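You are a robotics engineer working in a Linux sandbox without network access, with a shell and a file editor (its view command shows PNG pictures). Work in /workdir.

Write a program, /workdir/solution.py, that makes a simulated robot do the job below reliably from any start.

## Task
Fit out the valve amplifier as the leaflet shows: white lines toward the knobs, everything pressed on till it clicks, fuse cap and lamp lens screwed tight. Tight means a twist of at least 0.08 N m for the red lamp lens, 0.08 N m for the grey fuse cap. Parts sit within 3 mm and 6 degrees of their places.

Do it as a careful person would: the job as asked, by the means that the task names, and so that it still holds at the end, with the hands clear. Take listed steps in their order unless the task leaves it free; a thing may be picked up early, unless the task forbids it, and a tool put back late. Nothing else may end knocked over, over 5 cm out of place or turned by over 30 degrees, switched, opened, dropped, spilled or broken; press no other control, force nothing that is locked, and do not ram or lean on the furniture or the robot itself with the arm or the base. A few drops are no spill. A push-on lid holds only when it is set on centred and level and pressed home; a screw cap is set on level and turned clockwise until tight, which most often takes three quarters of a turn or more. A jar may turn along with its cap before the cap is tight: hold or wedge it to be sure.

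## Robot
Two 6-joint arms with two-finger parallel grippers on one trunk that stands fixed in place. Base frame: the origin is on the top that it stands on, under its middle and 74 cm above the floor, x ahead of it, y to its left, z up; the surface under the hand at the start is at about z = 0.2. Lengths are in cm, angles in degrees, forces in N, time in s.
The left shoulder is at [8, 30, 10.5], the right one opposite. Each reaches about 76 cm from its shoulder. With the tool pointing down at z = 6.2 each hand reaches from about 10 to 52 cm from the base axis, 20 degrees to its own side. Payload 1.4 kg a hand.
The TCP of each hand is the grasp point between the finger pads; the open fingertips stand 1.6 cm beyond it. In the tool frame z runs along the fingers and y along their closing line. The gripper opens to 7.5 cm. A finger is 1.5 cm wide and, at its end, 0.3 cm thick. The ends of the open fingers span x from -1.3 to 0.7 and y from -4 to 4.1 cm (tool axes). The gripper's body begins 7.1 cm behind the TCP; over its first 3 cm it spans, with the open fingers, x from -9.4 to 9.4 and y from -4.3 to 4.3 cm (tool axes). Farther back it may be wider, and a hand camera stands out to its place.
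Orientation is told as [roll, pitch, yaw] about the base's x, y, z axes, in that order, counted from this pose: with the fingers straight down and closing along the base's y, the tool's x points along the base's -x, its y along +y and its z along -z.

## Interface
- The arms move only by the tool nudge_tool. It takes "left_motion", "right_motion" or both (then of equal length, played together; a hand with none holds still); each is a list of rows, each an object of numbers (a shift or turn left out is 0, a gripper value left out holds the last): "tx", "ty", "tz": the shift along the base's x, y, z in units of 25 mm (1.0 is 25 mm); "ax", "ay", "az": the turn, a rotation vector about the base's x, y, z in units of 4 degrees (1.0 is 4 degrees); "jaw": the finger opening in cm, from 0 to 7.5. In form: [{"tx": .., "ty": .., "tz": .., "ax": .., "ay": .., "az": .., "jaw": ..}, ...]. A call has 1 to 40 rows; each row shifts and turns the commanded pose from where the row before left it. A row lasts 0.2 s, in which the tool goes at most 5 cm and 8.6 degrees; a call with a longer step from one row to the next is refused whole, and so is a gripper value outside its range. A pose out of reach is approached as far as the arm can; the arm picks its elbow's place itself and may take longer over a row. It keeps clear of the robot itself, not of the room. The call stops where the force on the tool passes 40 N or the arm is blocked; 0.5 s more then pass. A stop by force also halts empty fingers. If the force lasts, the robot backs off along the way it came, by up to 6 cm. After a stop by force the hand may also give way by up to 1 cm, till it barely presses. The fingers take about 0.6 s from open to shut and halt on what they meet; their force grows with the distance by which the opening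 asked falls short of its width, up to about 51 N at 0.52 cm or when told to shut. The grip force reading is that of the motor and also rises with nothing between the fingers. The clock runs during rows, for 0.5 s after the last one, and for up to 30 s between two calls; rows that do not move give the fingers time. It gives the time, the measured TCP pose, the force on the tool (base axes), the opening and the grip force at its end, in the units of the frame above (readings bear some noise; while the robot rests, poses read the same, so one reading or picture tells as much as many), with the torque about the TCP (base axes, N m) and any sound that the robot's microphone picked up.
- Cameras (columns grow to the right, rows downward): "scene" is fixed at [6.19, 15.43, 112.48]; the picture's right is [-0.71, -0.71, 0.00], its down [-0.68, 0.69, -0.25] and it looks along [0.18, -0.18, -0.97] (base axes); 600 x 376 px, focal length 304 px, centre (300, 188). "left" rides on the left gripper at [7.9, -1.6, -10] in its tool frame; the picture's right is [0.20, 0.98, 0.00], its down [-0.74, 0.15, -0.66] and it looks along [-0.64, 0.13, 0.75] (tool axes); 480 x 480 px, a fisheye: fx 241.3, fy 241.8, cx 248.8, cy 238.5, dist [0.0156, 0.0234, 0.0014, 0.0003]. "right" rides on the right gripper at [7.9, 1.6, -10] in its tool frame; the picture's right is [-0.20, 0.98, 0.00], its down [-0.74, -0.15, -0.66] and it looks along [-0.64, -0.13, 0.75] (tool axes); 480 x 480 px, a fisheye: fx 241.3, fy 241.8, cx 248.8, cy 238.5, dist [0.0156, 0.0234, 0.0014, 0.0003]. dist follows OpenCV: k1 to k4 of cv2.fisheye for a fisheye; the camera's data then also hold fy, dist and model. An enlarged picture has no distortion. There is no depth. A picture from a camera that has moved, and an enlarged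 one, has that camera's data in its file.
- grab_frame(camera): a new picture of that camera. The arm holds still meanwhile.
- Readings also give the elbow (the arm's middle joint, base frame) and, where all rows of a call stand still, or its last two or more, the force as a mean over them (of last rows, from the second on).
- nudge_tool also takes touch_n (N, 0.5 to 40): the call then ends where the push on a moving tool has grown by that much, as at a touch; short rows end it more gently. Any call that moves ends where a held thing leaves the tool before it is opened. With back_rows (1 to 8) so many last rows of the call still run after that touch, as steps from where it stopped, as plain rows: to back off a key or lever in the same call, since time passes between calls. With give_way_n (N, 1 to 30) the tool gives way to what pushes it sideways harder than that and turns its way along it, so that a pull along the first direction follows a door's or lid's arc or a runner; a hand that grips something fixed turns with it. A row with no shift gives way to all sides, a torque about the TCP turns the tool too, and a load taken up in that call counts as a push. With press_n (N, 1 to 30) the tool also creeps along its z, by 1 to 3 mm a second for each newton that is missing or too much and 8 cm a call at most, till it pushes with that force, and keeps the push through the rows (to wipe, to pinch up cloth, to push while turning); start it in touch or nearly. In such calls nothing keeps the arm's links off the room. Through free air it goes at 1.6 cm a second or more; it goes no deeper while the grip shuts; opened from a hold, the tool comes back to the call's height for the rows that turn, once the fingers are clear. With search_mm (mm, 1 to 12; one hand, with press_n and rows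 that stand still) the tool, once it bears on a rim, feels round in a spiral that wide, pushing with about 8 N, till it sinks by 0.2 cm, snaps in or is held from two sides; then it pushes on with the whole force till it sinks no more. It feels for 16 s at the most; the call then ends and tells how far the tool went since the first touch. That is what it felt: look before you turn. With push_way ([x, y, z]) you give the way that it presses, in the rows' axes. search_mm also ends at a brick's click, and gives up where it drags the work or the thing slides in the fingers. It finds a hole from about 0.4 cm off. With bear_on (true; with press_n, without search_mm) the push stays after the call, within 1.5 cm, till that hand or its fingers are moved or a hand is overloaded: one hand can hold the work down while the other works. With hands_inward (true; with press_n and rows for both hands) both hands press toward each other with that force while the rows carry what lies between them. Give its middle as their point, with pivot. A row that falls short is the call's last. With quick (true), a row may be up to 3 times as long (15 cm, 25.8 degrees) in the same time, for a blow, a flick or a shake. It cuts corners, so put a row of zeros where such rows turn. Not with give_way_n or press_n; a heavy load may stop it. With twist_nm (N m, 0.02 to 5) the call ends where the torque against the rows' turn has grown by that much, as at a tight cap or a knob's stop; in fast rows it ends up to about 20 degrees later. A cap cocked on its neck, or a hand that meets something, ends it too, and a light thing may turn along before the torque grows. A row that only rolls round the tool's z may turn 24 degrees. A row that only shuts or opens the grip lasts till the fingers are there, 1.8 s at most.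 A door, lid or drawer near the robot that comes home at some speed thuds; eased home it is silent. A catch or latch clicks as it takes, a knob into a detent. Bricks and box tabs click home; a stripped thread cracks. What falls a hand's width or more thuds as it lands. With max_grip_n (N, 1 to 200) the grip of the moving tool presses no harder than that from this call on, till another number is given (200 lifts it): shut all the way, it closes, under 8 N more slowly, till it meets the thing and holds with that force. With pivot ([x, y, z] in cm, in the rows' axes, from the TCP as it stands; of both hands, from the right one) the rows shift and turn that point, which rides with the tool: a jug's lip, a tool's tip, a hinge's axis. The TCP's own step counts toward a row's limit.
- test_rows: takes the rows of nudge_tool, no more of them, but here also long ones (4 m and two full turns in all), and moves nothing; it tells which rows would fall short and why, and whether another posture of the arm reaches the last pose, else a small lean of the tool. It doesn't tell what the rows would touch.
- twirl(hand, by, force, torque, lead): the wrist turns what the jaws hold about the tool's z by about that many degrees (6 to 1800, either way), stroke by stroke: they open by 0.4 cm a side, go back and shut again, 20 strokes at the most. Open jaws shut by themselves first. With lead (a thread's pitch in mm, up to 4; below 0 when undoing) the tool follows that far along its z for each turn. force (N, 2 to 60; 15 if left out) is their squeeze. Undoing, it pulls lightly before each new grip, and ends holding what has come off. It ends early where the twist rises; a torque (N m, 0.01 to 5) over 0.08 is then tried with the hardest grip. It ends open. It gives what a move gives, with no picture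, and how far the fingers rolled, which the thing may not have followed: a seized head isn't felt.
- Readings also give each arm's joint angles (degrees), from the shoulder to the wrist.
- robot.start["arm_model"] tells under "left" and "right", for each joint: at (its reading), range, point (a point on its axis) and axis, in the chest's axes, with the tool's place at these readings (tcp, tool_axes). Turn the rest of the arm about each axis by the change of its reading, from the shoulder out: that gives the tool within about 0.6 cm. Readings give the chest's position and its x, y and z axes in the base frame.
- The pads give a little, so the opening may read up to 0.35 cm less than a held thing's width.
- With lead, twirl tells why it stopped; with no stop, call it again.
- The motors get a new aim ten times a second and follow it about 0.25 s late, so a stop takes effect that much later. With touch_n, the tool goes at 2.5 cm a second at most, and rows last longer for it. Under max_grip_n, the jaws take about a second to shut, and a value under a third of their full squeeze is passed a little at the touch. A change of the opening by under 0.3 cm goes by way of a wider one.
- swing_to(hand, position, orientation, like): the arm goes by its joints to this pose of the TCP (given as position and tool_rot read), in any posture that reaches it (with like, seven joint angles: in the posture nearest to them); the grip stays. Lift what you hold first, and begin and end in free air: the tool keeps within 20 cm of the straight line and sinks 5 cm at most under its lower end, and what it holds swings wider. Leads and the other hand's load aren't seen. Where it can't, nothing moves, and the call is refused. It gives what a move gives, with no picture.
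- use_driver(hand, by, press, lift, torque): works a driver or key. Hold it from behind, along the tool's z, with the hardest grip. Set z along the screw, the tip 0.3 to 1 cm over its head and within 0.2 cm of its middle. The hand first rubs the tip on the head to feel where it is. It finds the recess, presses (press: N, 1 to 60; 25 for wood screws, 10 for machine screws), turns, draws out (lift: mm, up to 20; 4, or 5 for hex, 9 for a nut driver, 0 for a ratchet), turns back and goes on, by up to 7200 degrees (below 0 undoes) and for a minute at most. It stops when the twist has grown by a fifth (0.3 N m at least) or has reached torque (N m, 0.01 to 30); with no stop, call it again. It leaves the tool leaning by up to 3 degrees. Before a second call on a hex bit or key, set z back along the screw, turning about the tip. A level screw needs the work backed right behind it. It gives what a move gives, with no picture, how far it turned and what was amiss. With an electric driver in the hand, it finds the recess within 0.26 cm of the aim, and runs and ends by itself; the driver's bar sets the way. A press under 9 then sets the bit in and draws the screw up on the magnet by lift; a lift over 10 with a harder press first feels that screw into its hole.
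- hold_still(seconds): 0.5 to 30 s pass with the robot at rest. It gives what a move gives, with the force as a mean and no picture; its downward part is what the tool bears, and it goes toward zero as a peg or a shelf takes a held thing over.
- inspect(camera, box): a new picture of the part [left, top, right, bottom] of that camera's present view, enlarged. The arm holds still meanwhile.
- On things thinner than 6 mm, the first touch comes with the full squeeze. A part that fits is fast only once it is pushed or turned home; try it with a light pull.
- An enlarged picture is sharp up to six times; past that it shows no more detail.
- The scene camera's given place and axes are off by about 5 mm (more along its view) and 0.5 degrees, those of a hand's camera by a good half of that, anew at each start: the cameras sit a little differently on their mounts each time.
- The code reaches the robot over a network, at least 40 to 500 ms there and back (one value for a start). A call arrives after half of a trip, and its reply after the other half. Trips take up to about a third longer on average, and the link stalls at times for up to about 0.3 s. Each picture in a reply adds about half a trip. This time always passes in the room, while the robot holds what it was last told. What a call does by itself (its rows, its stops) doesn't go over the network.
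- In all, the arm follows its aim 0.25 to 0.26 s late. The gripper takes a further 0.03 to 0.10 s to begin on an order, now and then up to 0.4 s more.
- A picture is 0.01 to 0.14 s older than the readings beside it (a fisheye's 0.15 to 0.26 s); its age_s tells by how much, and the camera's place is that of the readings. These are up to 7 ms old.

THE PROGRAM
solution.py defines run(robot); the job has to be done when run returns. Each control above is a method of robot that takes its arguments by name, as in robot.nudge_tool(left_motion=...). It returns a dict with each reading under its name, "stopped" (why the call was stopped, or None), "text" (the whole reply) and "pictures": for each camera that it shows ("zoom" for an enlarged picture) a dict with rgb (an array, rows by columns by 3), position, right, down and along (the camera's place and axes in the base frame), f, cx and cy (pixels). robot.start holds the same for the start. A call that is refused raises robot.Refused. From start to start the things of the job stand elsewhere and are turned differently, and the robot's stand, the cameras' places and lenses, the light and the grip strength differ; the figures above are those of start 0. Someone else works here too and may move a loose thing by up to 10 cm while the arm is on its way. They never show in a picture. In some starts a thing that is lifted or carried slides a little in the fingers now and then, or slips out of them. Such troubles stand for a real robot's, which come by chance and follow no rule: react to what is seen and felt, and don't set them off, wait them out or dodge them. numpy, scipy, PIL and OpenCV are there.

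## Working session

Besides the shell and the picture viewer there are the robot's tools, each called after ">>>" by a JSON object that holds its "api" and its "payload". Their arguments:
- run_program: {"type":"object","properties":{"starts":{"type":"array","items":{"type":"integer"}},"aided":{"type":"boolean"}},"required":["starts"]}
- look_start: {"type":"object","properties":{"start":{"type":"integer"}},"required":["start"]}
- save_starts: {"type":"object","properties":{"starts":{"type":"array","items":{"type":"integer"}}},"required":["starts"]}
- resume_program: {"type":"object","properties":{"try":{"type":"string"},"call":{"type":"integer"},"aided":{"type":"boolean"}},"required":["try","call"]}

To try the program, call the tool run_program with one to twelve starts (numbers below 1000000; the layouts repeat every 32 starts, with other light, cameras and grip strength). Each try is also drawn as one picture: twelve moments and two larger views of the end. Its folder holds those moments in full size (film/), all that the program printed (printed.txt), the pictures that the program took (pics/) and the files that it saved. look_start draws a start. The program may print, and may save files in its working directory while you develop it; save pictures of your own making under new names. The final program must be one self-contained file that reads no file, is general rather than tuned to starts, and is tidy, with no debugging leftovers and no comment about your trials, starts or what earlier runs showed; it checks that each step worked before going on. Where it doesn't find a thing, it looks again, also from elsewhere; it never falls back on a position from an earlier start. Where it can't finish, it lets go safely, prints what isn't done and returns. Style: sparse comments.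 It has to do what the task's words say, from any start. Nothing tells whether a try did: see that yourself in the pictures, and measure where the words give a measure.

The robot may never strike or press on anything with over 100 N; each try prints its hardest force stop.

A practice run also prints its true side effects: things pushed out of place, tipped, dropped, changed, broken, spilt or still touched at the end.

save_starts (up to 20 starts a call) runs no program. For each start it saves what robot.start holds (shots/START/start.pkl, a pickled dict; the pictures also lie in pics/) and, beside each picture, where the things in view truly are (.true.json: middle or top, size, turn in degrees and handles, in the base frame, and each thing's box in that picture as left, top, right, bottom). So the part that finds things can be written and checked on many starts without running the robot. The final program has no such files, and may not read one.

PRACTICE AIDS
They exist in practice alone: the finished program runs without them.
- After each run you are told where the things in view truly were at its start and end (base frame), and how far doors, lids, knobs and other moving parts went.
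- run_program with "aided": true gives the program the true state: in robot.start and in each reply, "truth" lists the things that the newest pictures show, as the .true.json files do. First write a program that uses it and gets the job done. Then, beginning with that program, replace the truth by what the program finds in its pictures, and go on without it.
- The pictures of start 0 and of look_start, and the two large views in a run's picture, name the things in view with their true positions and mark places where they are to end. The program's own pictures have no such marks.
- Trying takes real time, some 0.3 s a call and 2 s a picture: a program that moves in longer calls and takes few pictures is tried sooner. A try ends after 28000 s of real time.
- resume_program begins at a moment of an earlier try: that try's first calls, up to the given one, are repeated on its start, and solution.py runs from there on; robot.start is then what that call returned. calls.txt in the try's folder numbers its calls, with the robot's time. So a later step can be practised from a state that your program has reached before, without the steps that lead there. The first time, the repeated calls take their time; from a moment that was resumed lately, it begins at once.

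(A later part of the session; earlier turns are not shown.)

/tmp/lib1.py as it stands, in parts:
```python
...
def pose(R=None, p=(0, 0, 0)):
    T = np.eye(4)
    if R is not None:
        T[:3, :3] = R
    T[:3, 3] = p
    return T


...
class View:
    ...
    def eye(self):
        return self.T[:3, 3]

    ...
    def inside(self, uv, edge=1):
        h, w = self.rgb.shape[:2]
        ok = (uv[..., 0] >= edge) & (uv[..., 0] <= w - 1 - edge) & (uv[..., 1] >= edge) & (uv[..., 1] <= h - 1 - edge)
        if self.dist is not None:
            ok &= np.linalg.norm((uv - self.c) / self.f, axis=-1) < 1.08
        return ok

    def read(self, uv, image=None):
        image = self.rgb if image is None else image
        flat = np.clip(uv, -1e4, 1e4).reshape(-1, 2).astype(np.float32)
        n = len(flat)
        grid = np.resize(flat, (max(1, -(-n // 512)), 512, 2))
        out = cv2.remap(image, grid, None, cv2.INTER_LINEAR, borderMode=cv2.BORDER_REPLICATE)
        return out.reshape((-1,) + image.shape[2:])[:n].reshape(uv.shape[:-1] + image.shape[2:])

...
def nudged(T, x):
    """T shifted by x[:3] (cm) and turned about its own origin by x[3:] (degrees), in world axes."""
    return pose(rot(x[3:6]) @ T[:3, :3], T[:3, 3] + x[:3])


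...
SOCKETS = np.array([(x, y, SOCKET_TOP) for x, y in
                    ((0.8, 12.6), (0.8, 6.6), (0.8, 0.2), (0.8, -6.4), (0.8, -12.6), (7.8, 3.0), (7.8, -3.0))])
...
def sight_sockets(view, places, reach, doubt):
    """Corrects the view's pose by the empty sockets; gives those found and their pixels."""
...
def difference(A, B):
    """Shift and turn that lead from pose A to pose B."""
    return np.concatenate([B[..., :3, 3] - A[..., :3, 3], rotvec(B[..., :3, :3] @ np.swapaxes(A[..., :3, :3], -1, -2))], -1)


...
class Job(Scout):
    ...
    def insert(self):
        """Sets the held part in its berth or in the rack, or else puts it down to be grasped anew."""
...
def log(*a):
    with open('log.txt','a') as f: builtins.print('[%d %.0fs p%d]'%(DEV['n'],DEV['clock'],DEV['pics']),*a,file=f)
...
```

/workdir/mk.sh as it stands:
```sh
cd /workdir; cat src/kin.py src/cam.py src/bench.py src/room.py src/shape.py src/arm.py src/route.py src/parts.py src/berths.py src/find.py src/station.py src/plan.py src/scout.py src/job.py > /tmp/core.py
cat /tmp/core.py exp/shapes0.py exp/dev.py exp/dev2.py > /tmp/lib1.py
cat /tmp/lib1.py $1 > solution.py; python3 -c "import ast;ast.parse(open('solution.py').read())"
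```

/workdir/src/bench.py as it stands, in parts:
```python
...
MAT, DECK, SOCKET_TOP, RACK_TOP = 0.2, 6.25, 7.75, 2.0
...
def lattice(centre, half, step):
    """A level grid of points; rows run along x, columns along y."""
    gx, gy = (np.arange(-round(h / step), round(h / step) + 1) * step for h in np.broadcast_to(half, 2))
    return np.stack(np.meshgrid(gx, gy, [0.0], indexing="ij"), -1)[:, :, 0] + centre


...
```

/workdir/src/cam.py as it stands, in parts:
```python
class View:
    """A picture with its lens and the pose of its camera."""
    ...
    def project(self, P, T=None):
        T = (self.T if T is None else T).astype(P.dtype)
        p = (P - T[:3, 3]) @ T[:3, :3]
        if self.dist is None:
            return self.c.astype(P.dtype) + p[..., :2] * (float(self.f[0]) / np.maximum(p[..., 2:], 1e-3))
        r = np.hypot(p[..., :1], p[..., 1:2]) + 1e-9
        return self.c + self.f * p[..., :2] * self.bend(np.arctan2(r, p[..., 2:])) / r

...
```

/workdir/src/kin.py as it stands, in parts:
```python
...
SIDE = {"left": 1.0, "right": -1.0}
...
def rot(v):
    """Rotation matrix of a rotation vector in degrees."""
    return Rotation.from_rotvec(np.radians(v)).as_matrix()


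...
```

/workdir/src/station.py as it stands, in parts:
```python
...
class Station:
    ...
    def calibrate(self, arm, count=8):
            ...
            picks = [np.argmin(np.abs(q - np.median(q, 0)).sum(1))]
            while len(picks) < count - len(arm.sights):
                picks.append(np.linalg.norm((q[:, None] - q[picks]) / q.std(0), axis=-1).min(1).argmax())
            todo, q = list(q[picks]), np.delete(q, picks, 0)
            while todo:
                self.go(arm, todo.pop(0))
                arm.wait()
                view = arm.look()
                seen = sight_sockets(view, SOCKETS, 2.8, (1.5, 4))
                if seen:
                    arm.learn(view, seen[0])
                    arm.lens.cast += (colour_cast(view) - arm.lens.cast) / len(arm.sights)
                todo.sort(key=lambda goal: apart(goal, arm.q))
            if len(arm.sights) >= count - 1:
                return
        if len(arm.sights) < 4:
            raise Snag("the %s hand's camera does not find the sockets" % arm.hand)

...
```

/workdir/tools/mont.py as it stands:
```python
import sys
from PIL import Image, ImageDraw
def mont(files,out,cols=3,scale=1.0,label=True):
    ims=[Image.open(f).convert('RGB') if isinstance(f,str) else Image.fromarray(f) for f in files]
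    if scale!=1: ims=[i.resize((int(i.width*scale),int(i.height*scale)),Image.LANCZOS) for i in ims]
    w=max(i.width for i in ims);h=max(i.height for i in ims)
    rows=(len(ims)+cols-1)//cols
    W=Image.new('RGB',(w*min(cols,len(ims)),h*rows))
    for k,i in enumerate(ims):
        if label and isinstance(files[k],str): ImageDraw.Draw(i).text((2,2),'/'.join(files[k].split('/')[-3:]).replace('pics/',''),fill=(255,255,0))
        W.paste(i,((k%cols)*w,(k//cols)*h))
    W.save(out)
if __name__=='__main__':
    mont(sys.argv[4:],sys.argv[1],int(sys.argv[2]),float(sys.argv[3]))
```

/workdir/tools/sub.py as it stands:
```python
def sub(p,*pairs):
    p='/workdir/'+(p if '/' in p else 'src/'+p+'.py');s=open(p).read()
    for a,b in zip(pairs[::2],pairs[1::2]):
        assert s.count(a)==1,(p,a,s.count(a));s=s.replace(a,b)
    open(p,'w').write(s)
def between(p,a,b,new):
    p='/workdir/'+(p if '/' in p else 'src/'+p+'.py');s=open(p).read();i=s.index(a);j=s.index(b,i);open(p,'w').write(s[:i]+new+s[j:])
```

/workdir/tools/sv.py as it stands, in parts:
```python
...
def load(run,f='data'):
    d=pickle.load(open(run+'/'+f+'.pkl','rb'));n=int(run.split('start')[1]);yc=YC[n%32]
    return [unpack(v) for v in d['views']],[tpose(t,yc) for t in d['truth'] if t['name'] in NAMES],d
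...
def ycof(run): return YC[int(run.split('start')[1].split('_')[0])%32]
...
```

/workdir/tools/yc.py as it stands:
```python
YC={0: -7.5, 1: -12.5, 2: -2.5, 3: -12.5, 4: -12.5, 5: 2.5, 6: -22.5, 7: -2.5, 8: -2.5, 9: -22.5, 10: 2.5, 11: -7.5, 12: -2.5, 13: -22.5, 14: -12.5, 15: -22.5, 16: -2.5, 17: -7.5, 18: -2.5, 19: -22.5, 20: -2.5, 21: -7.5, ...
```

View /workdir/runs/033_start93/film.png

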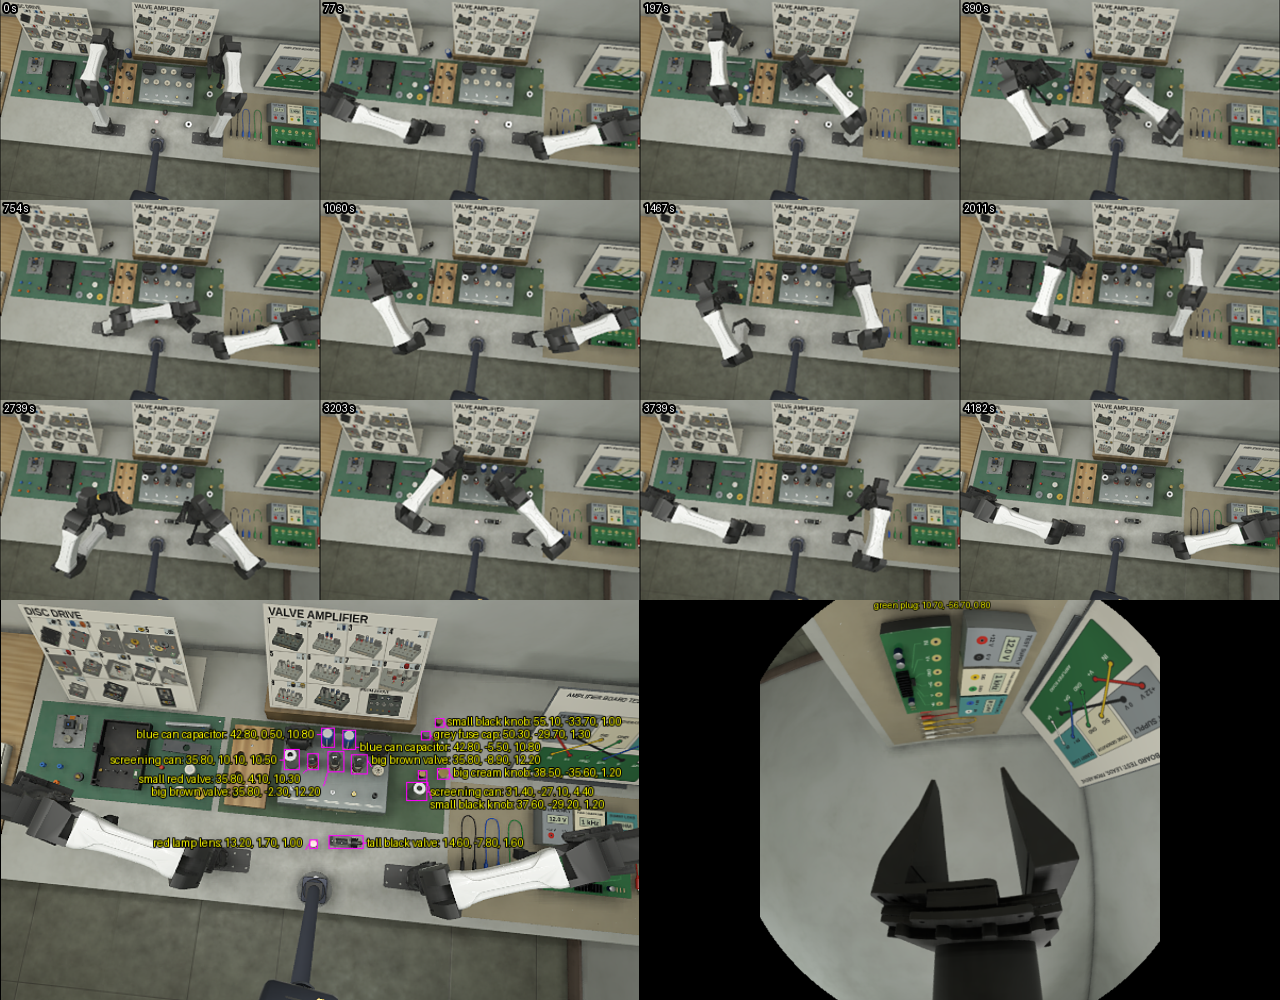

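```bash
cd /workdir; cat src/arm.py; sed -n 1,101p src/bench.py
```

```text
class Snag(Exception):
    """A step did not go as it should."""


class Barred(Snag):
    """The robot would refuse a move."""


class Stuck(Exception):
    """The job can't go on."""


class Gone(Snag):
    """A part is not where it was."""

    def __init__(self, part):
        super().__init__("the %s is not where it was" % part.kind.name)
        self.part = part


LAG = np.array([0.42, 1.1, 1.3, 1.25, 1.05, 0.85])  # degrees by which friction keeps a joint behind its aim
PLAY = np.array([0.135, 0.04, 0.03, 0.04, 0.1, 0.09])
CHOICES = np.array([[k >> j & 1 for j in range(6)] for k in range(1, 64)])
EFFORT = np.array([0.7, 0.7, 0.6, 0.45, 0.4, 0.35])  # about the cm that a degree of each joint moves the hand
STIFFNESS = np.radians([80, 80, 80, 10, 10, 10])  # N m a degree
# An arm's errors: six joint offsets, then shift and turn of its camera, then of its foot.
ERROR_MEAN = np.r_[0, 0.8, -0.65, 0, 0, 0, 0, 0, -0.15, 0, 0, 0, 0, 0, -0.5, 0, -0.8, 0]
ERROR_SPREAD = np.r_[0.9, 0.45, 0.5, 3, 3, 3, [0.3] * 3, [0.2] * 3, 1.3, 0.5, 0.4, 0.4, 0.5, 0.01]
BODY = body_solids(np.eye(4))
NO_LOAD = np.zeros((0, 4))


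def read_pose(reply, hand):
    R = Rotation.from_euler("xyz", reply[hand + "_tool_rot"], degrees=True).as_matrix()
    return pose(R @ TOOL_DOWN, reply[hand + "_position"])


def difference(A, B):
    """Shift and turn that lead from pose A to pose B."""
    return np.concatenate([B[..., :3, 3] - A[..., :3, 3], rotvec(B[..., :3, :3] @ np.swapaxes(A[..., :3, :3], -1, -2))], -1)


def apart(a, b):
    """Distance between postures, about as the hand moves."""
    return np.linalg.norm((b - a) * EFFORT, axis=-1)


class Arm:
    """One arm: what its readings say, where it truly is, and how to move it."""

    def __init__(self, robot, hand):
        self.robot, self.hand = robot, hand
        self.lens = View(robot.start["pictures"][hand])
        self.told_mount = inv(read_pose(robot.start, hand)) @ self.lens.told
        self.stand, self.parked = np.eye(4), RAISED
        self.sights, self.barred, self.margins = [], np.zeros((0, 6)), np.zeros(0)
        self.jaw, self.clicks = 7.5, 0
        self.load = NO_LOAD
        self.links, self.stick = np.zeros(6), np.array([LAG, LAG])
        self.note(robot.start)
        self.aim, self.drift = self.q.copy(), np.inf
        self.set_error(ERROR_MEAN)

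    def note(self, reply):
        hand = self.hand
        self.reply, self.gap = reply, reply[hand + "_finger_gap"]
        self.clicks += any(line.startswith("heard") and "snap" in line for line in reply.get("text", "").splitlines())
        q = from_reading(hand, reply[hand + "_joint angles"])
        weight = np.repeat([2.0, 1.0], 3)
        miss = difference(fk(hand, q), read_pose(reply, hand)) * weight
        self.q = q + np.linalg.lstsq(np.r_[jacobian(hand, q) * weight[:, None], np.eye(6)], np.r_[miss, np.zeros(6)], rcond=None)[0]
        self.links = np.clip(self.links, self.q - PLAY, self.q + PLAY)  # the angles beyond the gears' play
        return reply

    def set_error(self, x):
        self.error, self.offset = x, x[:6]
        self.mount = nudged(self.told_mount, x[6:12])
        foot = pose(p=(SHOULDER_X, SIDE[self.hand] * SHOULDER_Y, SHOULDER_Z))
        self.base, self.shoulder = self.stand @ nudged(foot, x[12:]) @ inv(foot), (self.stand @ foot)[:3, 3]

    def pose_at(self, q):
        return self.base @ fk(self.hand, q + self.offset)

    @property
    def tool(self):
        return self.pose_at(self.links)

    def joints_for(self, T):
        q, margin = ik(self.hand, inv(self.base) @ T)
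        q, span = q - self.offset, limits(self.hand)
        return q, np.minimum(margin + 2, np.minimum(q - span[:, 0], span[:, 1] - q).min(-1))

    def learn(self, view, places):
        """Refits the arm's errors with one more view whose true pose is known from the given landmarks."""
        seen = view.project(places).ravel()
        J = np.stack([view.project(places, nudged(view.T, d)).ravel() - seen for d in np.eye(6) * 0.01], 1) / 0.01
        spread = np.linalg.inv(J.T @ J / 0.08 ** 2 + np.eye(6) * 0.01) + np.diag(np.repeat([0.03, 0.07], 3) ** 2)
        self.sights.append((self.links, view.T, np.linalg.inv(np.linalg.cholesky(spread))))
        q, T, white = map(np.array, zip(*self.sights))

        def misfit(x):
            self.set_error(x)
            return np.r_[(white @ difference(T, self.pose_at(q) @ self.mount)[..., None]).ravel(), (x - ERROR_MEAN) / ERROR_SPREAD]
        self.set_error(least_squares(misfit, self.error, loss="soft_l1", f_scale=2.0, x_scale=ERROR_SPREAD).x)

    def balls(self, q, base, jaw=None, load=None):
        T, joints = chain(self.hand, q)
        T = base @ T
        own = np.r_[hand_balls(self.hand, self.jaw if jaw is None else jaw), self.load if load is None else load]
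        centres, radii = link_balls(apply(base, joints))
        return np.concatenate([own[:, :3] @ T[:, :3, :3].transpose(0, 2, 1) + T[:, None, :3, 3], centres], 1), np.r_[own[:, 3], radii]

    def body_room(self, q, **hand):
        """How far the arm stays from the robot's body, and the camera from the upper arm, going by the readings."""
        T, joints = chain(self.hand, q)
        way, eye = unit(joints[:, 1] - joints[:, 0]), T[:, :3] @ self.mount[:, 3] - joints[:, 0]
        camera = np.linalg.norm(eye - way * np.clip((eye * way).sum(1, keepdims=True), 0, UPPER), axis=1) - 7.3
        return np.minimum(clearance(*self.balls(q, np.eye(4), **hand), BODY) + 0.5, camera)

    def leeway(self, q, **hand):
        """The body room that is left beyond what the robot has refused in like postures."""
        refused = self.margins * (1 - (apart(q[:, None], self.barred) / 16) ** 2)
        return self.body_room(q, **hand) - refused.max(1, initial=0)

    def solids(self, girth=7.0, q=None, load=True):
        T, joints = chain(self.hand, (self.q if q is None else q) + self.offset)
        T, joints, y = self.base @ T, apply(self.base, joints), -1.7 * SIDE[self.hand]
        hand = [box((-10, -4.6, -22), (1.2, 4.6, -6), T), box((0, y - 2.2, -13), (10.6, y + 2.2, -8.8), T)]
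        load = [Solid(T @ pose(p=ball[:3]), [ball[3]] * 2) for ball in self.load if load]
        return [rod(a, b, girth) for a, b in zip(joints, joints[1:])] + hand + self.fingers(T) + load

    def faces(self, T, P):
        """Which points lie well within the camera's field, clear of the fingers, for each tool pose."""
        way = unit((P - (T @ self.mount)[:, None, :3, 3]) @ T[:, :3, :3])
        return (way @ self.mount[:3, 2] > 0.68) & (way[..., 0] > -0.42)

    def look(self, place=None, half=None):
        """A picture of the hand camera: all of it, or enlarged about a place."""
        T = self.tool @ self.mount
        if place is None:
            return View(self.robot.grab_frame(camera=self.hand)["pictures"][self.hand], T)
        uv = self.lens.project(place, T)
        size = float(np.clip(self.lens.f[0] * math.atan2(half, np.linalg.norm(place - T[:3, 3])), 40, 120))
        uv = np.clip(uv, size, 480 - size)
        frame_box = [float(v) for v in np.r_[uv - size, uv + size]]
        return View(self.robot.inspect(camera=self.hand, box=frame_box)["pictures"]["zoom"], T)

    def rows(self, aims, jaw):
        T = fk(self.hand, np.r_[[self.aim], aims])
        steps = difference(T[:-1], T[1:]) / np.repeat([2.5, 4.0], 3)
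        rows = [dict(zip(("tx", "ty", "tz", "ax", "ay", "az"), map(float, step))) for step in steps]
        if jaw is not None:
            rows[0]["jaw"] = self.jaw = float(np.clip(jaw, 0, 7.5))
        return {self.hand + "_motion": rows}

    def bar(self, reply, aims):
        """Notes the aims that the robot refuses as too near its body; tells whether there are any."""
        refusal = re.search(r"row ([\d, ]+) \(row \d+: the arm would meet the robot", reply["text"])
        if refusal:
            q = aims[[min(int(row), len(aims)) - 1 for row in refusal[1].split(",")]]
            self.barred = np.r_[self.barred, q]
            self.margins = np.r_[self.margins, np.maximum(self.body_room(q, load=NO_LOAD), 0) + 0.2]
        return bool(refusal)

    def vet(self, aims):
        """Asks the robot about a way that passes near its body."""
        aims = np.array(aims)[::-math.ceil(len(aims) / 40)][::-1]
        if self.leeway(aims).min() < 2.5 and self.bar(self.robot.test_rows(**self.rows(aims, self.jaw)), aims):
            raise Barred("the %s arm would come too near the robot's body" % self.hand)

    def follow(self, aims, jaw=None, **options):
        """Plays joint aims as rows; tells whether all of them ran."""
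        span = limits(self.hand)
        aims = np.array(self.spaced([self.aim] + list(np.clip(aims, span[:, 0] + 0.2, span[:, 1] - 0.2)), 4.8, 8.4))
        for at in range(0, len(aims), 40):
            part = aims[at:at + 40]
            reply = self.note(self.robot.nudge_tool(**self.rows(part, jaw), **options))
            moved = np.ptp(np.r_[[self.aim], part], axis=0) > 4
            self.aim, self.drift = part[-1], self.drift + len(part)
            self.links = np.where(moved, self.q - np.clip(self.aim - self.q, -PLAY, PLAY), self.links)
            if self.bar(reply, part) or reply["stopped"] or "out of reach" in reply["text"]:
                self.aim, self.drift = self.q.copy(), np.inf
                return False
        return True

    def wait(self, rows=1, jaw=None, **options):
        return self.follow([self.aim] * rows, jaw, **options)

    def anchor(self, rows=1000):
        """Gives the motors a known aim again, after a call that ended on its own or after so many rows."""
        if self.drift < rows:
            return
        T = fk(self.hand, self.q)
        angles = Rotation.from_matrix(T[:3, :3] @ TOOL_DOWN).as_euler("xyz", degrees=True)
        aim = self.q.copy()
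        try:
            self.note(self.robot.swing_to(hand=self.hand, position=[float(v) for v in T[:3, 3]],
                                          orientation=[float(v) for v in angles], like=to_reading(self.hand, aim)))
            self.aim, self.drift = aim, np.inf if self.reply["stopped"] else 0
        except self.robot.Refused:
            pass

    def spaced(self, path, pace, turn):
        """Joint aims along a path, so spaced that no row exceeds the pace (cm) or the turn (degrees)."""
        aims = []
        for a, b in zip(path, path[1:]):
            fine = np.linspace(a, b, 41)
            T = fk(self.hand, fine)
            d = difference(T[:-1], T[1:])
            rows = np.maximum(np.linalg.norm(d[:, :3], axis=1) / pace, np.linalg.norm(d[:, 3:], axis=1) / turn)
            rows = np.r_[0, np.cumsum(np.maximum(rows, np.abs(b - a).max() / 40 / (1.5 * turn)) + 1e-9)]
            marks = np.interp(np.linspace(0, rows[-1], math.ceil(rows[-1]) + 1)[1:], rows, np.linspace(0, 1, 41))
            aims += [a + m * (b - a) for m in marks]
        return aims

    def travel(self, path, jaw=None):
        self.anchor(120)
        end = path[-1] + LAG * np.clip(path[-1] - path[-2], -0.8, 0.8)
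        aims = self.spaced([self.aim] + list(path[1:-1]) + [end], 4.2, 8.2)
        self.vet(aims)
        if not self.follow(aims, jaw):
            raise Snag("the %s arm was stopped on its way" % self.hand)

    def line(self, A, B, pace, turn=3.0):
        """Joint angles along the straight way between two tool poses."""
        d = difference(A, B)
        count = max(1, math.ceil(np.linalg.norm(d[:3]) / pace), math.ceil(np.linalg.norm(d[3:]) / turn))
        q, margin = self.joints_for(np.array([nudged(A, d * k / count) for k in range(count + 1)]))
        if margin[1:].min() < -0.5:
            raise Snag("out of the %s arm's reach" % self.hand)
        return q

    def lead(self, q):
        """Aims that make the joints pass through the angles q[1:] in spite of their friction."""
        ahead = np.clip(self.aim - self.q, -LAG * 1.3, LAG * 1.3)
        aims, rest = [], q[0].copy()
        for b in q[1:]:
            moving = np.abs(b - rest) > 0.08
            ahead = np.where(moving, np.sign(b - rest) * (LAG * 0.85 + PLAY), ahead)
            rest = np.where(moving, b, rest)
            aims.append(b + ahead)
        return aims

    def glide(self, T, pace=1.0, **options):
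        return self.follow(self.lead(self.line(self.tool, T, pace)), **options)

    def pulse(self, want):
        """Overcomes the friction of some joints for a moment, so that they slip by about the wanted degrees."""
        way, before = np.sign(want), self.q
        side = (want > 0).astype(int), np.arange(6)
        kick = self.stick[side] + np.minimum(1.3 * np.abs(want), np.abs(want) + 0.2)
        easy = (self.stick[1] - self.stick[0]) / 2
        rest = before + np.where(way == 0, np.clip(self.aim - before, easy - 0.5 * LAG, easy + 0.5 * LAG), easy + want + 0.2 * way * LAG)
        if not self.follow([np.where(way == 0, rest, before + way * kick), rest]):
            raise Snag("the %s arm was stopped" % self.hand)
        went = way * (self.q - before)
        change = np.where(went < 0.03, 0.16 * LAG + 0.6 * np.abs(want), 0.7 * (np.abs(want) - went))
        self.stick[side] = np.clip(self.stick[side] + np.abs(way) * np.clip(change, -0.4 * LAG, 0.5 * LAG), -0.3 * LAG, 3 * LAG)

    def home_in(self, T, point, slack, tries=14):
        """Works the tool toward a pose till its point is within the slack: (aside, up, tilt, turn)."""
        slack = np.array(slack, float)[[0, 0, 1, 2, 2, 3]]
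        for left in range(tries, -1, -1):
            miss = difference(self.tool @ pose(p=point), T @ pose(p=point)) / slack
            worst = max(np.hypot(*miss[:2]), abs(miss[2]), np.hypot(*miss[3:5]), abs(miss[5]))
            if worst < 1 + 0.08 * (tries - left) or not left:
                return worst
            J = jacobian(self.hand, self.links + self.offset, point)
            J = np.kron(np.eye(2), self.base[:3, :3]) @ J / slack[:, None]
            steps = np.linalg.pinv(J * CHOICES[:, None]) @ miss * CHOICES
            scatter = ((0.07 + 0.3 * np.abs(steps)) ** 2 * CHOICES) @ (J ** 2).sum(0) + 0.02 * CHOICES.sum(1)
            want = steps[np.argmin(((steps @ J.T - miss) ** 2).sum(1) + 0.35 * scatter)]
            self.pulse(np.where(want == 0, 0, want + self.links + np.sign(want) * PLAY - self.q))

    def yielding(self, point, force):
        """How far the aims must lie from the joints for a point of the tool to push with a force."""
        J = jacobian(self.hand, self.links + self.offset, point)[:3]
        return np.degrees(J.T @ self.base[:3, :3].T @ force / 100) / STIFFNESS

    def push(self, T, point, force):
        aim = self.joints_for(T)[0] + (self.stick[1] - self.stick[0]) / 2 + self.yielding(point, force)
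        return self.follow(np.linspace(self.aim, aim, 4)[1:])

    def feel_about(self):
        """Lets the robot seek the hole under what it holds."""
        self.wait(10, press_n=5, search_mm=9, push_way=[0, 0, -1])
        self.anchor(0)

    def relax(self):
        self.follow(np.linspace(self.aim, self.q + (self.stick[1] - self.stick[0]) / 2, 4)[1:])

    def dip(self, point, depth):
        """Lowers a point of the tool by the shoulder alone, so that the other joints stay where friction holds them."""
        sink = -depth / jacobian(self.hand, self.q + self.offset, point)[2, 1]
        aims = np.tile(self.aim, (int(abs(depth) / 0.12) + 2, 1))
        aims[:, 1] = self.q[1] + self.stick[1, 1] + np.linspace(0, sink, len(aims))
        self.follow(aims)

    def sweep(self, q, force, **options):
        """Passes through postures while the pads bear down with a force."""
        bias = [np.degrees(jacobian(self.hand, each, PAD)[2] * -force / 100) / STIFFNESS for each in q[1:]]
        return self.follow(np.add(self.lead(q), bias), **options)

    def fingers(self, T=None):
        """Boxes about the fingers, as far as they hide things from a camera."""
        T, y = self.tool if T is None else T, self.gap / 2 - 0.05
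        return [Solid(T @ pose(p=(x, side * (y + thick), z)), (wide, thick, long)) for side in (1, -1) for x, z, wide, thick, long in
                ((-0.4, 1.1, 1.15, 0.3, 0.6), (-1.3, -0.5, 2.05, 0.65, 1.0), (-3.2, -4.3, 4.0, 1.5, 2.8))]


# All places are told in the bench frame: on the table under the middle of the chassis, knobs toward -x.
MAT, DECK, SOCKET_TOP, RACK_TOP = 0.2, 6.25, 7.75, 2.0
SOCKETS = np.array([(x, y, SOCKET_TOP) for x, y in
                    ((0.8, 12.6), (0.8, 6.6), (0.8, 0.2), (0.8, -6.4), (0.8, -12.6), (7.8, 3.0), (7.8, -3.0))])
FRONT = np.array([(-6.8, y, DECK) for y in (11.8, 5.65, 0.0, -6.2, -12.2)])
RACK_HOLES = np.array([(x, y, RACK_TOP) for x in (-9.6, -3.2, 3.2, 9.6) for y in (23.0, 29.4)][1:])
GAP = 13.75  # x of the gap between the chassis and the leaflet's stand
FUSE_HOLE = pose(p=(-9.6, 23.0, MAT))  # the rack's narrow hole


def lattice(centre, half, step):
    """A level grid of points; rows run along x, columns along y."""
    gx, gy = (np.arange(-round(h / step), round(h / step) + 1) * step for h in np.broadcast_to(half, 2))
    return np.stack(np.meshgrid(gx, gy, [0.0], indexing="ij"), -1)[:, :, 0] + centre


def peak(score):
    """Offset of a map's highest point from the map's middle, in cells, and its height."""
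    at = np.array(np.unravel_index(score.argmax(), score.shape))
    fine = np.zeros(2)
    if (at > 0).all() and (at < np.array(score.shape) - 1).all():
        for k, line in enumerate((score[at[0] - 1:at[0] + 2, at[1]], score[at[0], at[1] - 1:at[1] + 2])):
            fine[k] = 0.5 * (line[0] - line[2]) / (line[0] - 2 * line[1] + line[2] - 1e-9)
    return at + fine - (np.array(score.shape) - 1) / 2, float(score.max())


def draw_socket():
    x, y, _ = np.moveaxis(lattice(0, 2.2, 0.02), -1, 0)
    r = np.hypot(x, y)
    face = np.where(r < 1.6, 1.0, 0.55)
    for a in np.radians(22.5 + 45 * np.arange(8)):
        face[np.hypot(x - 0.875 * np.cos(a), y - 0.875 * np.sin(a)) < 0.16] = 0.25
    face[(r < 0.43) | ((x < 0) & (x > -0.68) & (abs(y) < 0.16))] = 0.28
    face[(x < -1.12) & (x > -1.48) & (abs(y) < 0.1)] = 0.3
    return face.astype(np.float32)


SOCKET_FACE = draw_socket()


def match_socket(view, place, reach, step, half):
    """Pixel of the empty socket nearest to a place, and how well it matches."""
    blur = max(0.6 * step, 0.9 * np.linalg.norm(place - view.eye) / view.f[0])
    cells = (lattice(0, half, step) / 0.02 + 110).astype(np.float32)
    face = cv2.remap(cv2.GaussianBlur(SOCKET_FACE, (0, 0), blur / 0.02), cells[..., 1], cells[..., 0], cv2.INTER_LINEAR)
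    seen = view.read(view.project(lattice(place, round(half / step) * step + reach, step)))[..., 1].astype(np.float32)
    off, score = peak(cv2.matchTemplate(seen, face, cv2.TM_CCOEFF_NORMED))
    uv = view.project(place + np.r_[off * step, 0])
    return uv, score * view.inside(uv, 1.2 * view.f[0] / np.linalg.norm(place - view.eye))


def sight_sockets(view, places, reach, doubt):
    """Corrects the view's pose by the empty sockets; gives those found and their pixels."""
    first = view.T
    for reach, step, half, least in ((reach, 0.1, 2.0, 0.6), (0.8, 0.1, 1.8, 0.7), (0.25, 0.05, 1.15, 0.8)):
        uv, score = map(np.array, zip(*(match_socket(view, p, reach, step, half) for p in places)))
        ok = score > least
        if ok.sum() < 4:
            view.T = first
            return None
        pixel = step * view.f[0] / np.linalg.norm(places.mean(0) - view.eye) * min(1.0, reach / 2)
        fit = least_squares(lambda x: np.r_[(view.project(places[ok], nudged(first, x)) - uv[ok]).ravel() / pixel,
                                            x / np.repeat(doubt, 3)], np.zeros(6), loss="soft_l1")
        view.T = nudged(first, fit.x)
    ok[ok] = np.abs(fit.fun[:-6]).reshape(-1, 2).max(1) < 10
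    return (places[ok], uv[ok]) if ok.sum() >= 4 else None


def guess_chassis(view):
    """Likely poses of the chassis before the robot, best first, from the pattern of pale sockets."""
    step, middle = 0.3, np.array([38.0, 0.0, SOCKET_TOP])
    grid = lattice(middle, (30, 66), step)
    uv = view.project(grid)
    grey = np.log(view.read(uv)[..., :2].mean(-1) + 10).astype(np.float32)
    r = np.linalg.norm(lattice(0, 2.7, step), axis=-1)
    disc, ring = r < 1.5, (r > 2.0) & (r < 2.7)
    spot = np.clip(cv2.filter2D(grey, -1, disc / disc.sum() - ring / ring.sum()), -0.1, 0.2) * view.inside(uv)
    found = []
    for turn in range(-60, 61, 3):
        shifts = np.round(SOCKETS @ spin(2, turn).T / step).astype(int)
        total = sum(np.roll(spot, -s[:2], (0, 1)) for s in shifts)
        off, score = peak(cv2.GaussianBlur(total, (0, 0), 1))
        found.append((score, pose(spin(2, turn), np.r_[middle[:2] + off * step, 0])))
    return [T for _, T in sorted(found, key=lambda f: -f[0])]


def sight_rack(view):
    """How far the rack stands off its usual place beside the chassis, from the pattern of its dark holes."""
    step, middle = 0.1, RACK_HOLES.mean(0)
    tone = np.log(view.tones(view.project(lattice(middle, (17, 10), step)), 1.0)[..., 0])
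    r = np.linalg.norm(lattice(0, 1.5, step), axis=-1)
    hole, rim = (r > 0.6) & (r < 1.0), (r > 1.15) & (r < 1.5)
    spot = np.clip(cv2.filter2D(tone, -1, rim / rim.sum() - hole / hole.sum()), 0, 0.8)
    found = []
    for turn in np.arange(-6, 6.1, 0.5):
        cells = ((RACK_HOLES - middle) @ spin(2, turn).T)[:, :2] / step + (170, 100)
        off, score = peak(sum(cv2.getRectSubPix(spot, (57, 57), (j, i)) for i, j in cells))
        found.append((score, pose(spin(2, turn), middle + np.r_[off * step, 0]) @ pose(p=-middle)))
    return max(found, key=lambda each: each[0])[1]
```

```bash
cd /workdir; ls runs/033_start93/pics | head -50; head -20 runs/033_start93/calls.txt | cut -c1-200; cat runs/033_start93/pics/$(ls runs/033_start93/pics | grep json | sed -n 8p); grep -h "cal " runs/03[0-3]*/log.txt | awk '{print $NF}' | sort | uniq -c;  grep -h "cal right" runs/03[0-3]*/log.txt | awk '{print $1}' | sort | uniq -c
```

```text
000_left.json
000_left.png
000_right.json
000_right.png
000_scene.json
000_scene.png
006_scene.json
006_scene.png
007_zoom.json
007_zoom.png
008_zoom.json
008_zoom.png
012_right.json
012_right.png
015_right.json
015_right.png
019_right.json
019_right.png
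023_right.json
023_right.png
026_right.json
026_right.png
030_right.json
030_right.png
034_right.json
034_right.png
037_right.json
037_right.png
041_right.json
041_right.png
045_right.json
045_right.png
049_right.json
049_right.png
052_right.json
052_right.png
056_right.json
056_right.png
059_right.json
059_right.png
063_right.json
063_right.png
066_right.json
066_right.png
071_left.json
071_left.png
075_left.json
075_left.png
078_left.json
078_left.png
1 0.8 s swing_to
2 4.8 s nudge_tool
3 5.6 s swing_to
4 9.5 s nudge_tool
5 9.6 s grab_frame
6 9.7 s inspect
7 9.9 s inspect
8 14.0 s nudge_tool
9 14.8 s nudge_tool
10 14.8 s grab_frame
11 17.1 s nudge_tool
12 17.8 s nudge_tool
13 17.9 s grab_frame
14 19.9 s nudge_tool
15 20.7 s nudge_tool
16 20.8 s grab_frame
17 25.8 s nudge_tool
18 26.6 s nudge_tool
19 26.6 s grab_frame
20 28.4 s nudge_tool
{"position": [21.13, 9.37, 26.75], "right": [0.6888, 0.5493, 0.4731], "down": [-0.0961, -0.5776, 0.8106], "along": [0.7185, -0.6039, -0.3451], "f": 241.3, "cx": 248.8, "cy": 238.5, "fy": 241.8, "dist": [0.0156, 0.0234, 0.0014, 0.0003], "model": "fisheye", "age_s": 0.176}      1 6
      1 7
     67 8
     23 [30
     10 [31
      1 [32
      1 [56
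```

```bash
cd /workdir; export OMP_NUM_THREADS=1; sed -n 1,89p src/cam.py; cat > tools/c1.py <<'E'
from sv import *
import json
from PIL import Image
def pic(p):
    d=json.load(open(p+'.json'));d['rgb']=np.array(Image.open(p+'.png').convert('RGB'));return d
if __name__=='__main__':
    ims=[]
    for f in sorted(glob.glob('runs/033_start93/pics/0*_right.json'))[1:13]:
        v=View(pic(f[:-5]));v.T=pose(p=(-35,2.5,0))@v.told;im=v.rgb.astype(np.uint8).copy()
        for uv in v.project(SOCKETS): cv2.circle(im,tuple(int(x) for x in uv),3,(255,0,0),-1)
        s=sight_sockets(v,SOCKETS,2.8,(1.5,4))
        if s:
            for uv in s[1]: cv2.circle(im,tuple(int(x) for x in uv),3,(0,0,255),-1)
        ims.append(cv2.resize(im,(300,300)))
    mont(ims,'/tmp/a.png',4)
E
rm -f /tmp/a.png; python3 tools/c1.py
```

```text
class View:
    """A picture with its lens and the pose of its camera."""

    def __init__(self, pic, T=None):
        self.rgb = pic["rgb"]
        self.f = np.array([pic["f"], pic.get("fy", pic["f"])], float)
        self.c = np.array([pic["cx"], pic["cy"]], float) - 0.5
        self.dist = np.array(pic["dist"], float) if pic.get("model") == "fisheye" else None
        u, _, vt = np.linalg.svd(np.c_[pic["right"], pic["down"], pic["along"]])
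        self.told = pose(u @ vt, pic["position"])
        self.T = self.told if T is None else T
        self.screens, self.doubt, self.cast = [], 0.3, np.zeros(3, np.float32)

    @property
    def eye(self):
        return self.T[:3, 3]

    def bend(self, th):
        return th * (1 + np.polyval(np.r_[self.dist[::-1], 0], th * th))

    def project(self, P, T=None):
        T = (self.T if T is None else T).astype(P.dtype)
        p = (P - T[:3, 3]) @ T[:3, :3]
        if self.dist is None:
            return self.c.astype(P.dtype) + p[..., :2] * (float(self.f[0]) / np.maximum(p[..., 2:], 1e-3))
        r = np.hypot(p[..., :1], p[..., 1:2]) + 1e-9
        return self.c + self.f * p[..., :2] * self.bend(np.arctan2(r, p[..., 2:])) / r

    def ray(self, uv):
        m = (np.asarray(uv, float) - self.c) / self.f
        if self.dist is None:
            d = unit(np.concatenate([m, np.ones_like(m[..., :1])], -1))
        else:
            r = np.linalg.norm(m, axis=-1, keepdims=True) + 1e-9
            grid = np.linspace(0, 1.7, 400)
            th = np.interp(r, self.bend(grid), grid)
            d = np.concatenate([m / r * np.sin(th), np.cos(th)], -1)
        return d @ self.T[:3, :3].T

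    def inside(self, uv, edge=1):
        h, w = self.rgb.shape[:2]
        ok = (uv[..., 0] >= edge) & (uv[..., 0] <= w - 1 - edge) & (uv[..., 1] >= edge) & (uv[..., 1] <= h - 1 - edge)
        if self.dist is not None:
            ok &= np.linalg.norm((uv - self.c) / self.f, axis=-1) < 1.08
        return ok

    def read(self, uv, image=None):
        image = self.rgb if image is None else image
        flat = np.clip(uv, -1e4, 1e4).reshape(-1, 2).astype(np.float32)
        n = len(flat)
        grid = np.resize(flat, (max(1, -(-n // 512)), 512, 2))
        out = cv2.remap(image, grid, None, cv2.INTER_LINEAR, borderMode=cv2.BORDER_REPLICATE)
        return out.reshape((-1,) + image.shape[2:])[:n].reshape(uv.shape[:-1] + image.shape[2:])

    def scale(self, place):
        """Pixels to a centimetre at a place."""
        far = np.linalg.norm(place - self.eye, axis=-1)
        return self.f[0] / (far if self.dist is not None else np.maximum((place - self.eye) @ self.T[:3, 2], 0.6 * far))

    def patch(self, place, half, scale):
        """A small picture about a place, as if the camera had been turned to it."""
        view, size = copy.copy(self), round(half * scale)
        view.T, view.dist = pose(frame(place - self.eye), self.eye), None
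        view.f, view.c = np.full(2, scale * np.linalg.norm(place - self.eye)), np.full(2, float(size))
        pixels = np.stack(np.meshgrid(*[np.arange(2.0 * size + 1)] * 2), -1)
        view.rgb = self.tones(self.project(self.eye + view.ray(pixels)), 0.4 * self.scale(place) / scale) - 12
        return view

    def tones(self, uv, blur):
        """Colours at pixels, blurred by so many pixels and with their black lifted."""
        blur, size = max(blur, 0.7), np.array(self.rgb.shape[1::-1])
        low = np.clip(uv.reshape(-1, 2).min(0) - 3 * blur - 1, 0, size - 2).astype(int)
        high = np.clip(uv.reshape(-1, 2).max(0) + 3 * blur + 3, low + 2, size).astype(int)
        patch = self.rgb[low[1]:high[1], low[0]:high[0]].astype(np.float32)
        return self.read(uv - low, cv2.GaussianBlur(patch, (0, 0), blur)) + 12

    def sees(self, P):
        """Which points lie in the picture with none of the known solids before them."""
        flat = P.reshape(-1, 3)
        ok = self.inside(self.project(flat), 3)
        ok[ok] = in_sight(flat[ok], self.eye, self.screens)
        return ok.reshape(P.shape[:-1])


def nudged(T, x):
    """T shifted by x[:3] (cm) and turned about its own origin by x[3:] (degrees), in world axes."""
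    return pose(rot(x[3:6]) @ T[:3, :3], T[:3, 3] + x[:3])
```

View /tmp/a.png

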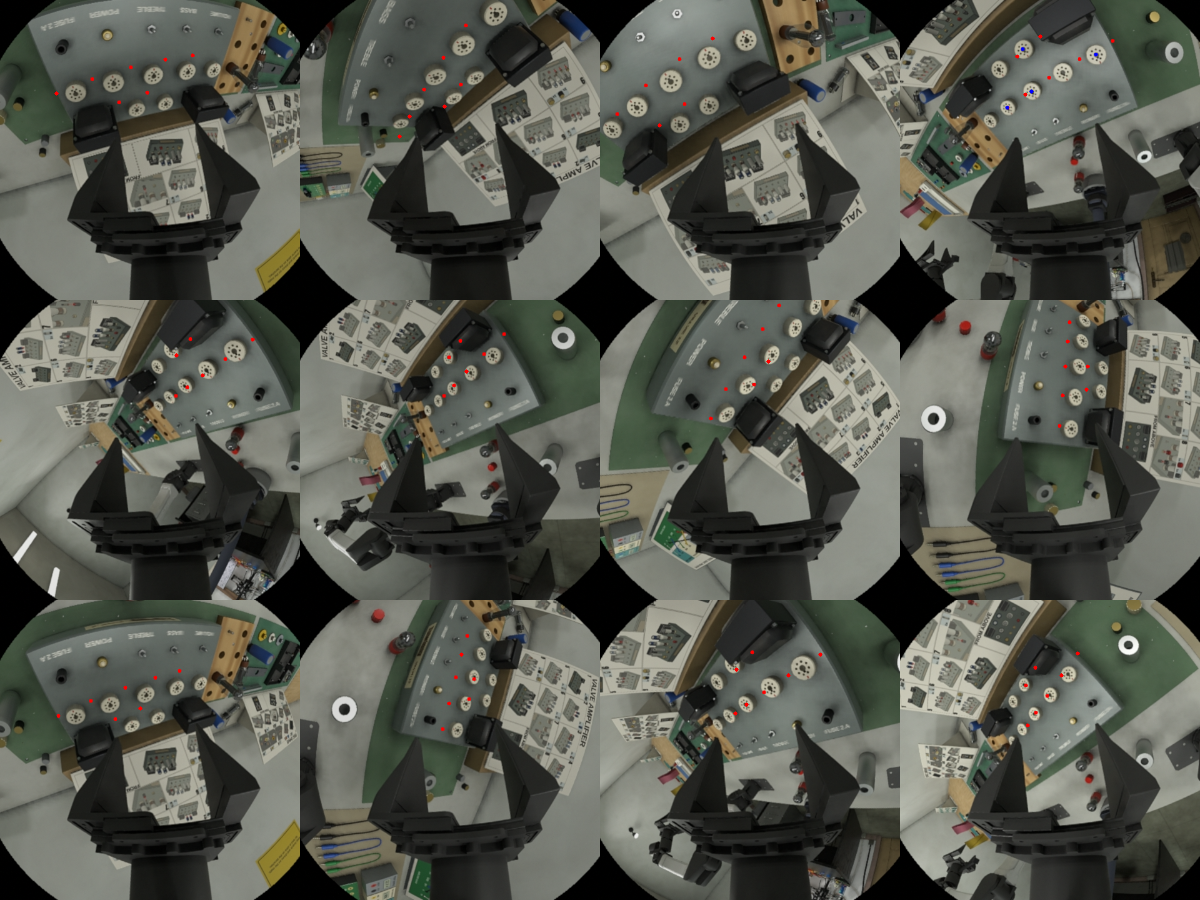

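```bash
cd /workdir; export OMP_NUM_THREADS=1; cat > /tmp/e.py <<'E'
import sys;sys.path.insert(0,'tools')
from sub import sub
sub('src/bench.py','''def guess_chassis(view):
    """Likely poses of the chassis before the robot, best first, from the pattern of pale sockets."""
    step, middle = 0.3, np.array([38.0, 0.0, SOCKET_TOP])
    grid = lattice(middle, (30, 66), step)
    uv = view.project(grid)
    grey = np.log(view.read(uv)[..., :2].mean(-1) + 10).astype(np.float32)
    r = np.linalg.norm(lattice(0, 2.7, step), axis=-1)
    disc, ring = r < 1.5, (r > 2.0) & (r < 2.7)
    spot = np.clip(cv2.filter2D(grey, -1, disc / disc.sum() - ring / ring.sum()), -0.1, 0.2) * view.inside(uv)
    found = []
''','''def pale_spots(view, middle, half, step):
    """A map of how much each place looks like a socket from afar."""
    uv = view.project(lattice(middle, half, step))
    grey = np.log(view.read(uv)[..., :2].mean(-1) + 10).astype(np.float32)
    r = np.linalg.norm(lattice(0, 2.7, step), axis=-1)
    disc, ring = r < 1.5, (r > 2.0) & (r < 2.7)
    return np.float32(np.clip(cv2.filter2D(grey, -1, disc / disc.sum() - ring / ring.sum()), -0.1, 0.2) * view.inside(uv))


def face_sockets(view, doubt):
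    """Turns a view, by up to about so many degrees, till the pattern of the sockets falls on pale spots."""
    step, middle, half = 0.3, SOCKETS.mean(0), np.array([18, 27])
    turns = np.random.default_rng(0).normal(0, doubt / 2, (10000, 3))
    rays = (SOCKETS - view.eye) @ rot(turns)
    hits = view.eye - middle + rays * (SOCKET_TOP - view.eye[2]) / rays[..., 2:]
    score = view.read(((hits[..., :2] + half) / step)[..., ::-1], pale_spots(view, middle, half, step)).sum(1)
    view.T = nudged(view.T, np.r_[0, 0, 0, turns[np.argmax(score - 0.1 * (turns ** 2).sum(1) / doubt ** 2)]])


def guess_chassis(view):
    """Likely poses of the chassis before the robot, best first, from the pattern of pale sockets."""
    step, middle = 0.3, np.array([38.0, 0.0, SOCKET_TOP])
    spot, found = pale_spots(view, middle, (30, 66), step), []
''')
sub('src/station.py','''                seen = sight_sockets(view, SOCKETS, 2.8, (1.5, 4))
                if seen:
''','''                if len(arm.sights) < 3:
                    face_sockets(view, 10 / (1 + len(arm.sights)))
                seen = sight_sockets(view, SOCKETS, 2.5, (1.5, 4))
                if seen and len(seen[0]) + len(arm.sights) >= 6:
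''')
E
python3 /tmp/e.py; grep -n "def rot" -A3 src/kin.py; sh mk.sh exp/trace.py; cat > tools/c2.py <<'E'
from c1 import *
for run in sorted(glob.glob('runs/033_*'))+sorted(glob.glob('runs/032_*')):
  o=[]
  for hand in SIDE:
    for f in sorted(glob.glob(run+'/pics/0[0-8]*_%s.json'%hand))[1:9]:
        v=View(pic(f[:-5]));T0=v.T=pose(p=(-35,-ycof(run),0))@v.told
        s0=sight_sockets(v,SOCKETS,2.8,(1.5,4));T1=v.T;v.T=T0
        face_sockets(v,10);s=sight_sockets(v,SOCKETS,2.5,(1.5,4))
        o.append('%d/%d:%.0f%s'%(len(s0[0]) if s0 else 0,len(s[0]) if s else 0,np.linalg.norm(difference(T0,v.T)[3:]),'!' if s0 and s and np.linalg.norm(difference(T1,v.T)[3:])>2 else ''))
  print(run[5:],*o)
E
python3 tools/c2.py
```

```text
23:def rot(v):
24-    """Rotation matrix of a rotation vector in degrees."""
25-    return Rotation.from_rotvec(np.radians(v)).as_matrix()
26-
--
28:def rotvec(R):
29-    return np.degrees(Rotation.from_matrix(R).as_rotvec())
30-
31-
033_start70 7/7:3 7/7:2 0/6:2 0/6:2 7/7:2 7/7:3 6/6:2 0/6:2 7/7:2 7/7:2 7/7:2 7/7:2 7/7:2 7/7:2 7/7:2 6/6:2
033_start71 7/7:5 6/6:5 6/6:4 7/7:5 0/6:5 7/7:5 7/7:5 6/6:5 7/7:7 7/7:5 7/7:7 0/7:9 7/7:8 0/6:5 7/7:5 7/7:8
033_start79 7/7:3 7/7:4 6/6:4 5/5:5 7/7:4 5/5:3 5/5:3 7/7:2 7/7:2 7/7:2 7/7:2 7/7:3 7/7:3 7/7:3 7/7:3 6/6:2
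033_start84 7/7:1 7/7:1 7/7:2 7/7:1 6/6:1 7/7:1 7/7:1 7/7:2 7/7:2 7/7:2 7/7:2 7/7:2 7/7:1 7/7:1 6/6:1 7/7:2
033_start86 7/7:3 7/7:3 6/6:2 7/7:2 7/7:2 6/6:3 6/6:3 6/6:3 7/7:5 0/7:6 7/7:7 7/7:6 7/7:7 7/7:7 0/7:4 7/7:3
033_start88 7/7:3 7/7:3 7/7:3 7/7:3 7/7:4 0/6:3 0/7:3 7/7:3 7/7:2 7/7:1 7/7:2 6/6:2 7/7:1 7/7:1 7/7:2 7/7:1
033_start92 7/7:6 6/6:6 7/7:6 7/7:6 6/6:6 7/7:6 7/7:6 7/7:6 7/7:2 7/7:2 7/7:2 7/7:2 7/7:2 7/7:2 6/6:3 7/7:2
033_start93 7/7:2 7/7:3 7/7:3 7/7:1 6/6:1 7/7:1 0/7:8 0/7:9 0/7:9 4/7:8! 0/6:7 0/7:9 0/7:8 0/7:6
033_start94 7/7:1 7/7:2 7/7:2 7/7:1 7/7:1 6/6:1 6/6:1 6/6:2 7/7:2 7/7:2 7/7:2 7/7:3 7/7:2 7/7:2 6/6:2 7/7:2
033_start95 7/7:3 6/6:3 7/7:3 7/7:3 7/7:3 7/7:3 0/6:3 0/6:4 7/7:2 7/7:1 7/7:1 7/7:1 7/7:2 7/7:1 6/6:1 7/7:1
033_start98 7/7:1 7/7:1 7/7:1 7/7:1 6/6:1 7/7:1 6/6:1 7/7:1 7/7:3 7/7:3 7/7:3 6/6:2 0/7:3 0/7:3 0/6:4 6/6:3
033_start99 7/7:7 7/7:6 0/6:7 7/7:7 7/7:6 7/7:7 7/7:6 6/6:7 7/7:8 6/6:9 0/6:9 0/7:10 7/7:5 7/7:9 0/6:8 0/6:6
032_start65 0/7:4 7/7:4 6/6:4 7/7:5 6/6:5 0/6:5 0/7:5 7/7:4 7/7:4 7/7:3 7/7:3 7/7:4 7/7:4 6/6:4 7/7:4 7/7:4
032_start72 7/7:3 6/6:3 7/7:3 7/7:1 6/6:2 7/7:4 7/7:3 7/7:3 7/7:5 7/7:4 7/7:4 7/7:4 7/7:4 7/7:4 6/6:5 7/7:4
032_start74 7/7:5 6/6:4 7/7:4 7/7:4 7/7:3 6/6:4 7/7:4 7/7:5 7/7:5 7/7:5 7/7:5 7/7:5 7/7:5 7/7:5 7/7:4 7/7:5
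032_start76 7/7:3 7/7:3 7/7:2 7/7:3 6/6:3 7/7:3 7/7:3 7/7:3 7/7:2 7/7:2 7/7:2 7/7:3 7/7:3 6/6:3 7/7:2 7/7:2
032_start78 7/7:5 7/7:5 6/6:5 7/7:5 7/7:5 6/6:5 0/7:4 7/7:5 7/7:5 7/7:6 7/7:6 7/7:5 7/7:4 6/6:4 7/7:5 0/7:4
032_start79 7/7:4 7/7:4 7/7:3 7/7:3 7/7:4 6/6:3 7/7:2 7/7:3 7/7:2 7/7:3 7/7:2 7/7:2 7/7:3 7/7:2 7/7:3 7/7:2
032_start80 7/7:4 7/7:3 7/7:3 7/7:3 6/6:3 7/7:4 7/7:4 7/7:4 0/7:5 7/7:6 0/7:5 7/7:5 7/7:5 7/7:5 0/6:5 0/7:6
032_start83 7/7:5 7/7:5 7/7:5 7/7:4 0/6:5 0/7:4 7/7:5 7/7:6 7/7:2 7/7:2 7/7:2 7/7:2 7/7:2 7/7:2 7/7:1 7/7:2
032_start84 7/7:2 7/7:1 7/7:2 7/7:2 6/6:1 7/7:1 7/7:1 7/7:1 7/7:2 7/7:2 7/7:2 7/7:2 6/6:2 7/7:1 7/7:1 7/7:2
032_start86 7/7:5 7/7:6 0/7:6 7/7:6 7/7:7 0/7:6 7/7:4 7/7:5
032_start89 7/7:3 7/7:3 7/7:3 7/7:3 6/6:4 7/7:3 7/7:4 7/7:4 7/7:4 7/7:3 7/7:4 7/7:4 7/7:5 7/7:3 7/7:3 7/7:2
032_start91 7/7:2 7/7:2 7/7:2 7/7:2 7/7:2 6/6:2 7/7:3 7/7:3 7/7:4 7/7:4 7/7:3 7/7:5 7/7:5 7/7:5 7/7:4 7/7:3
```

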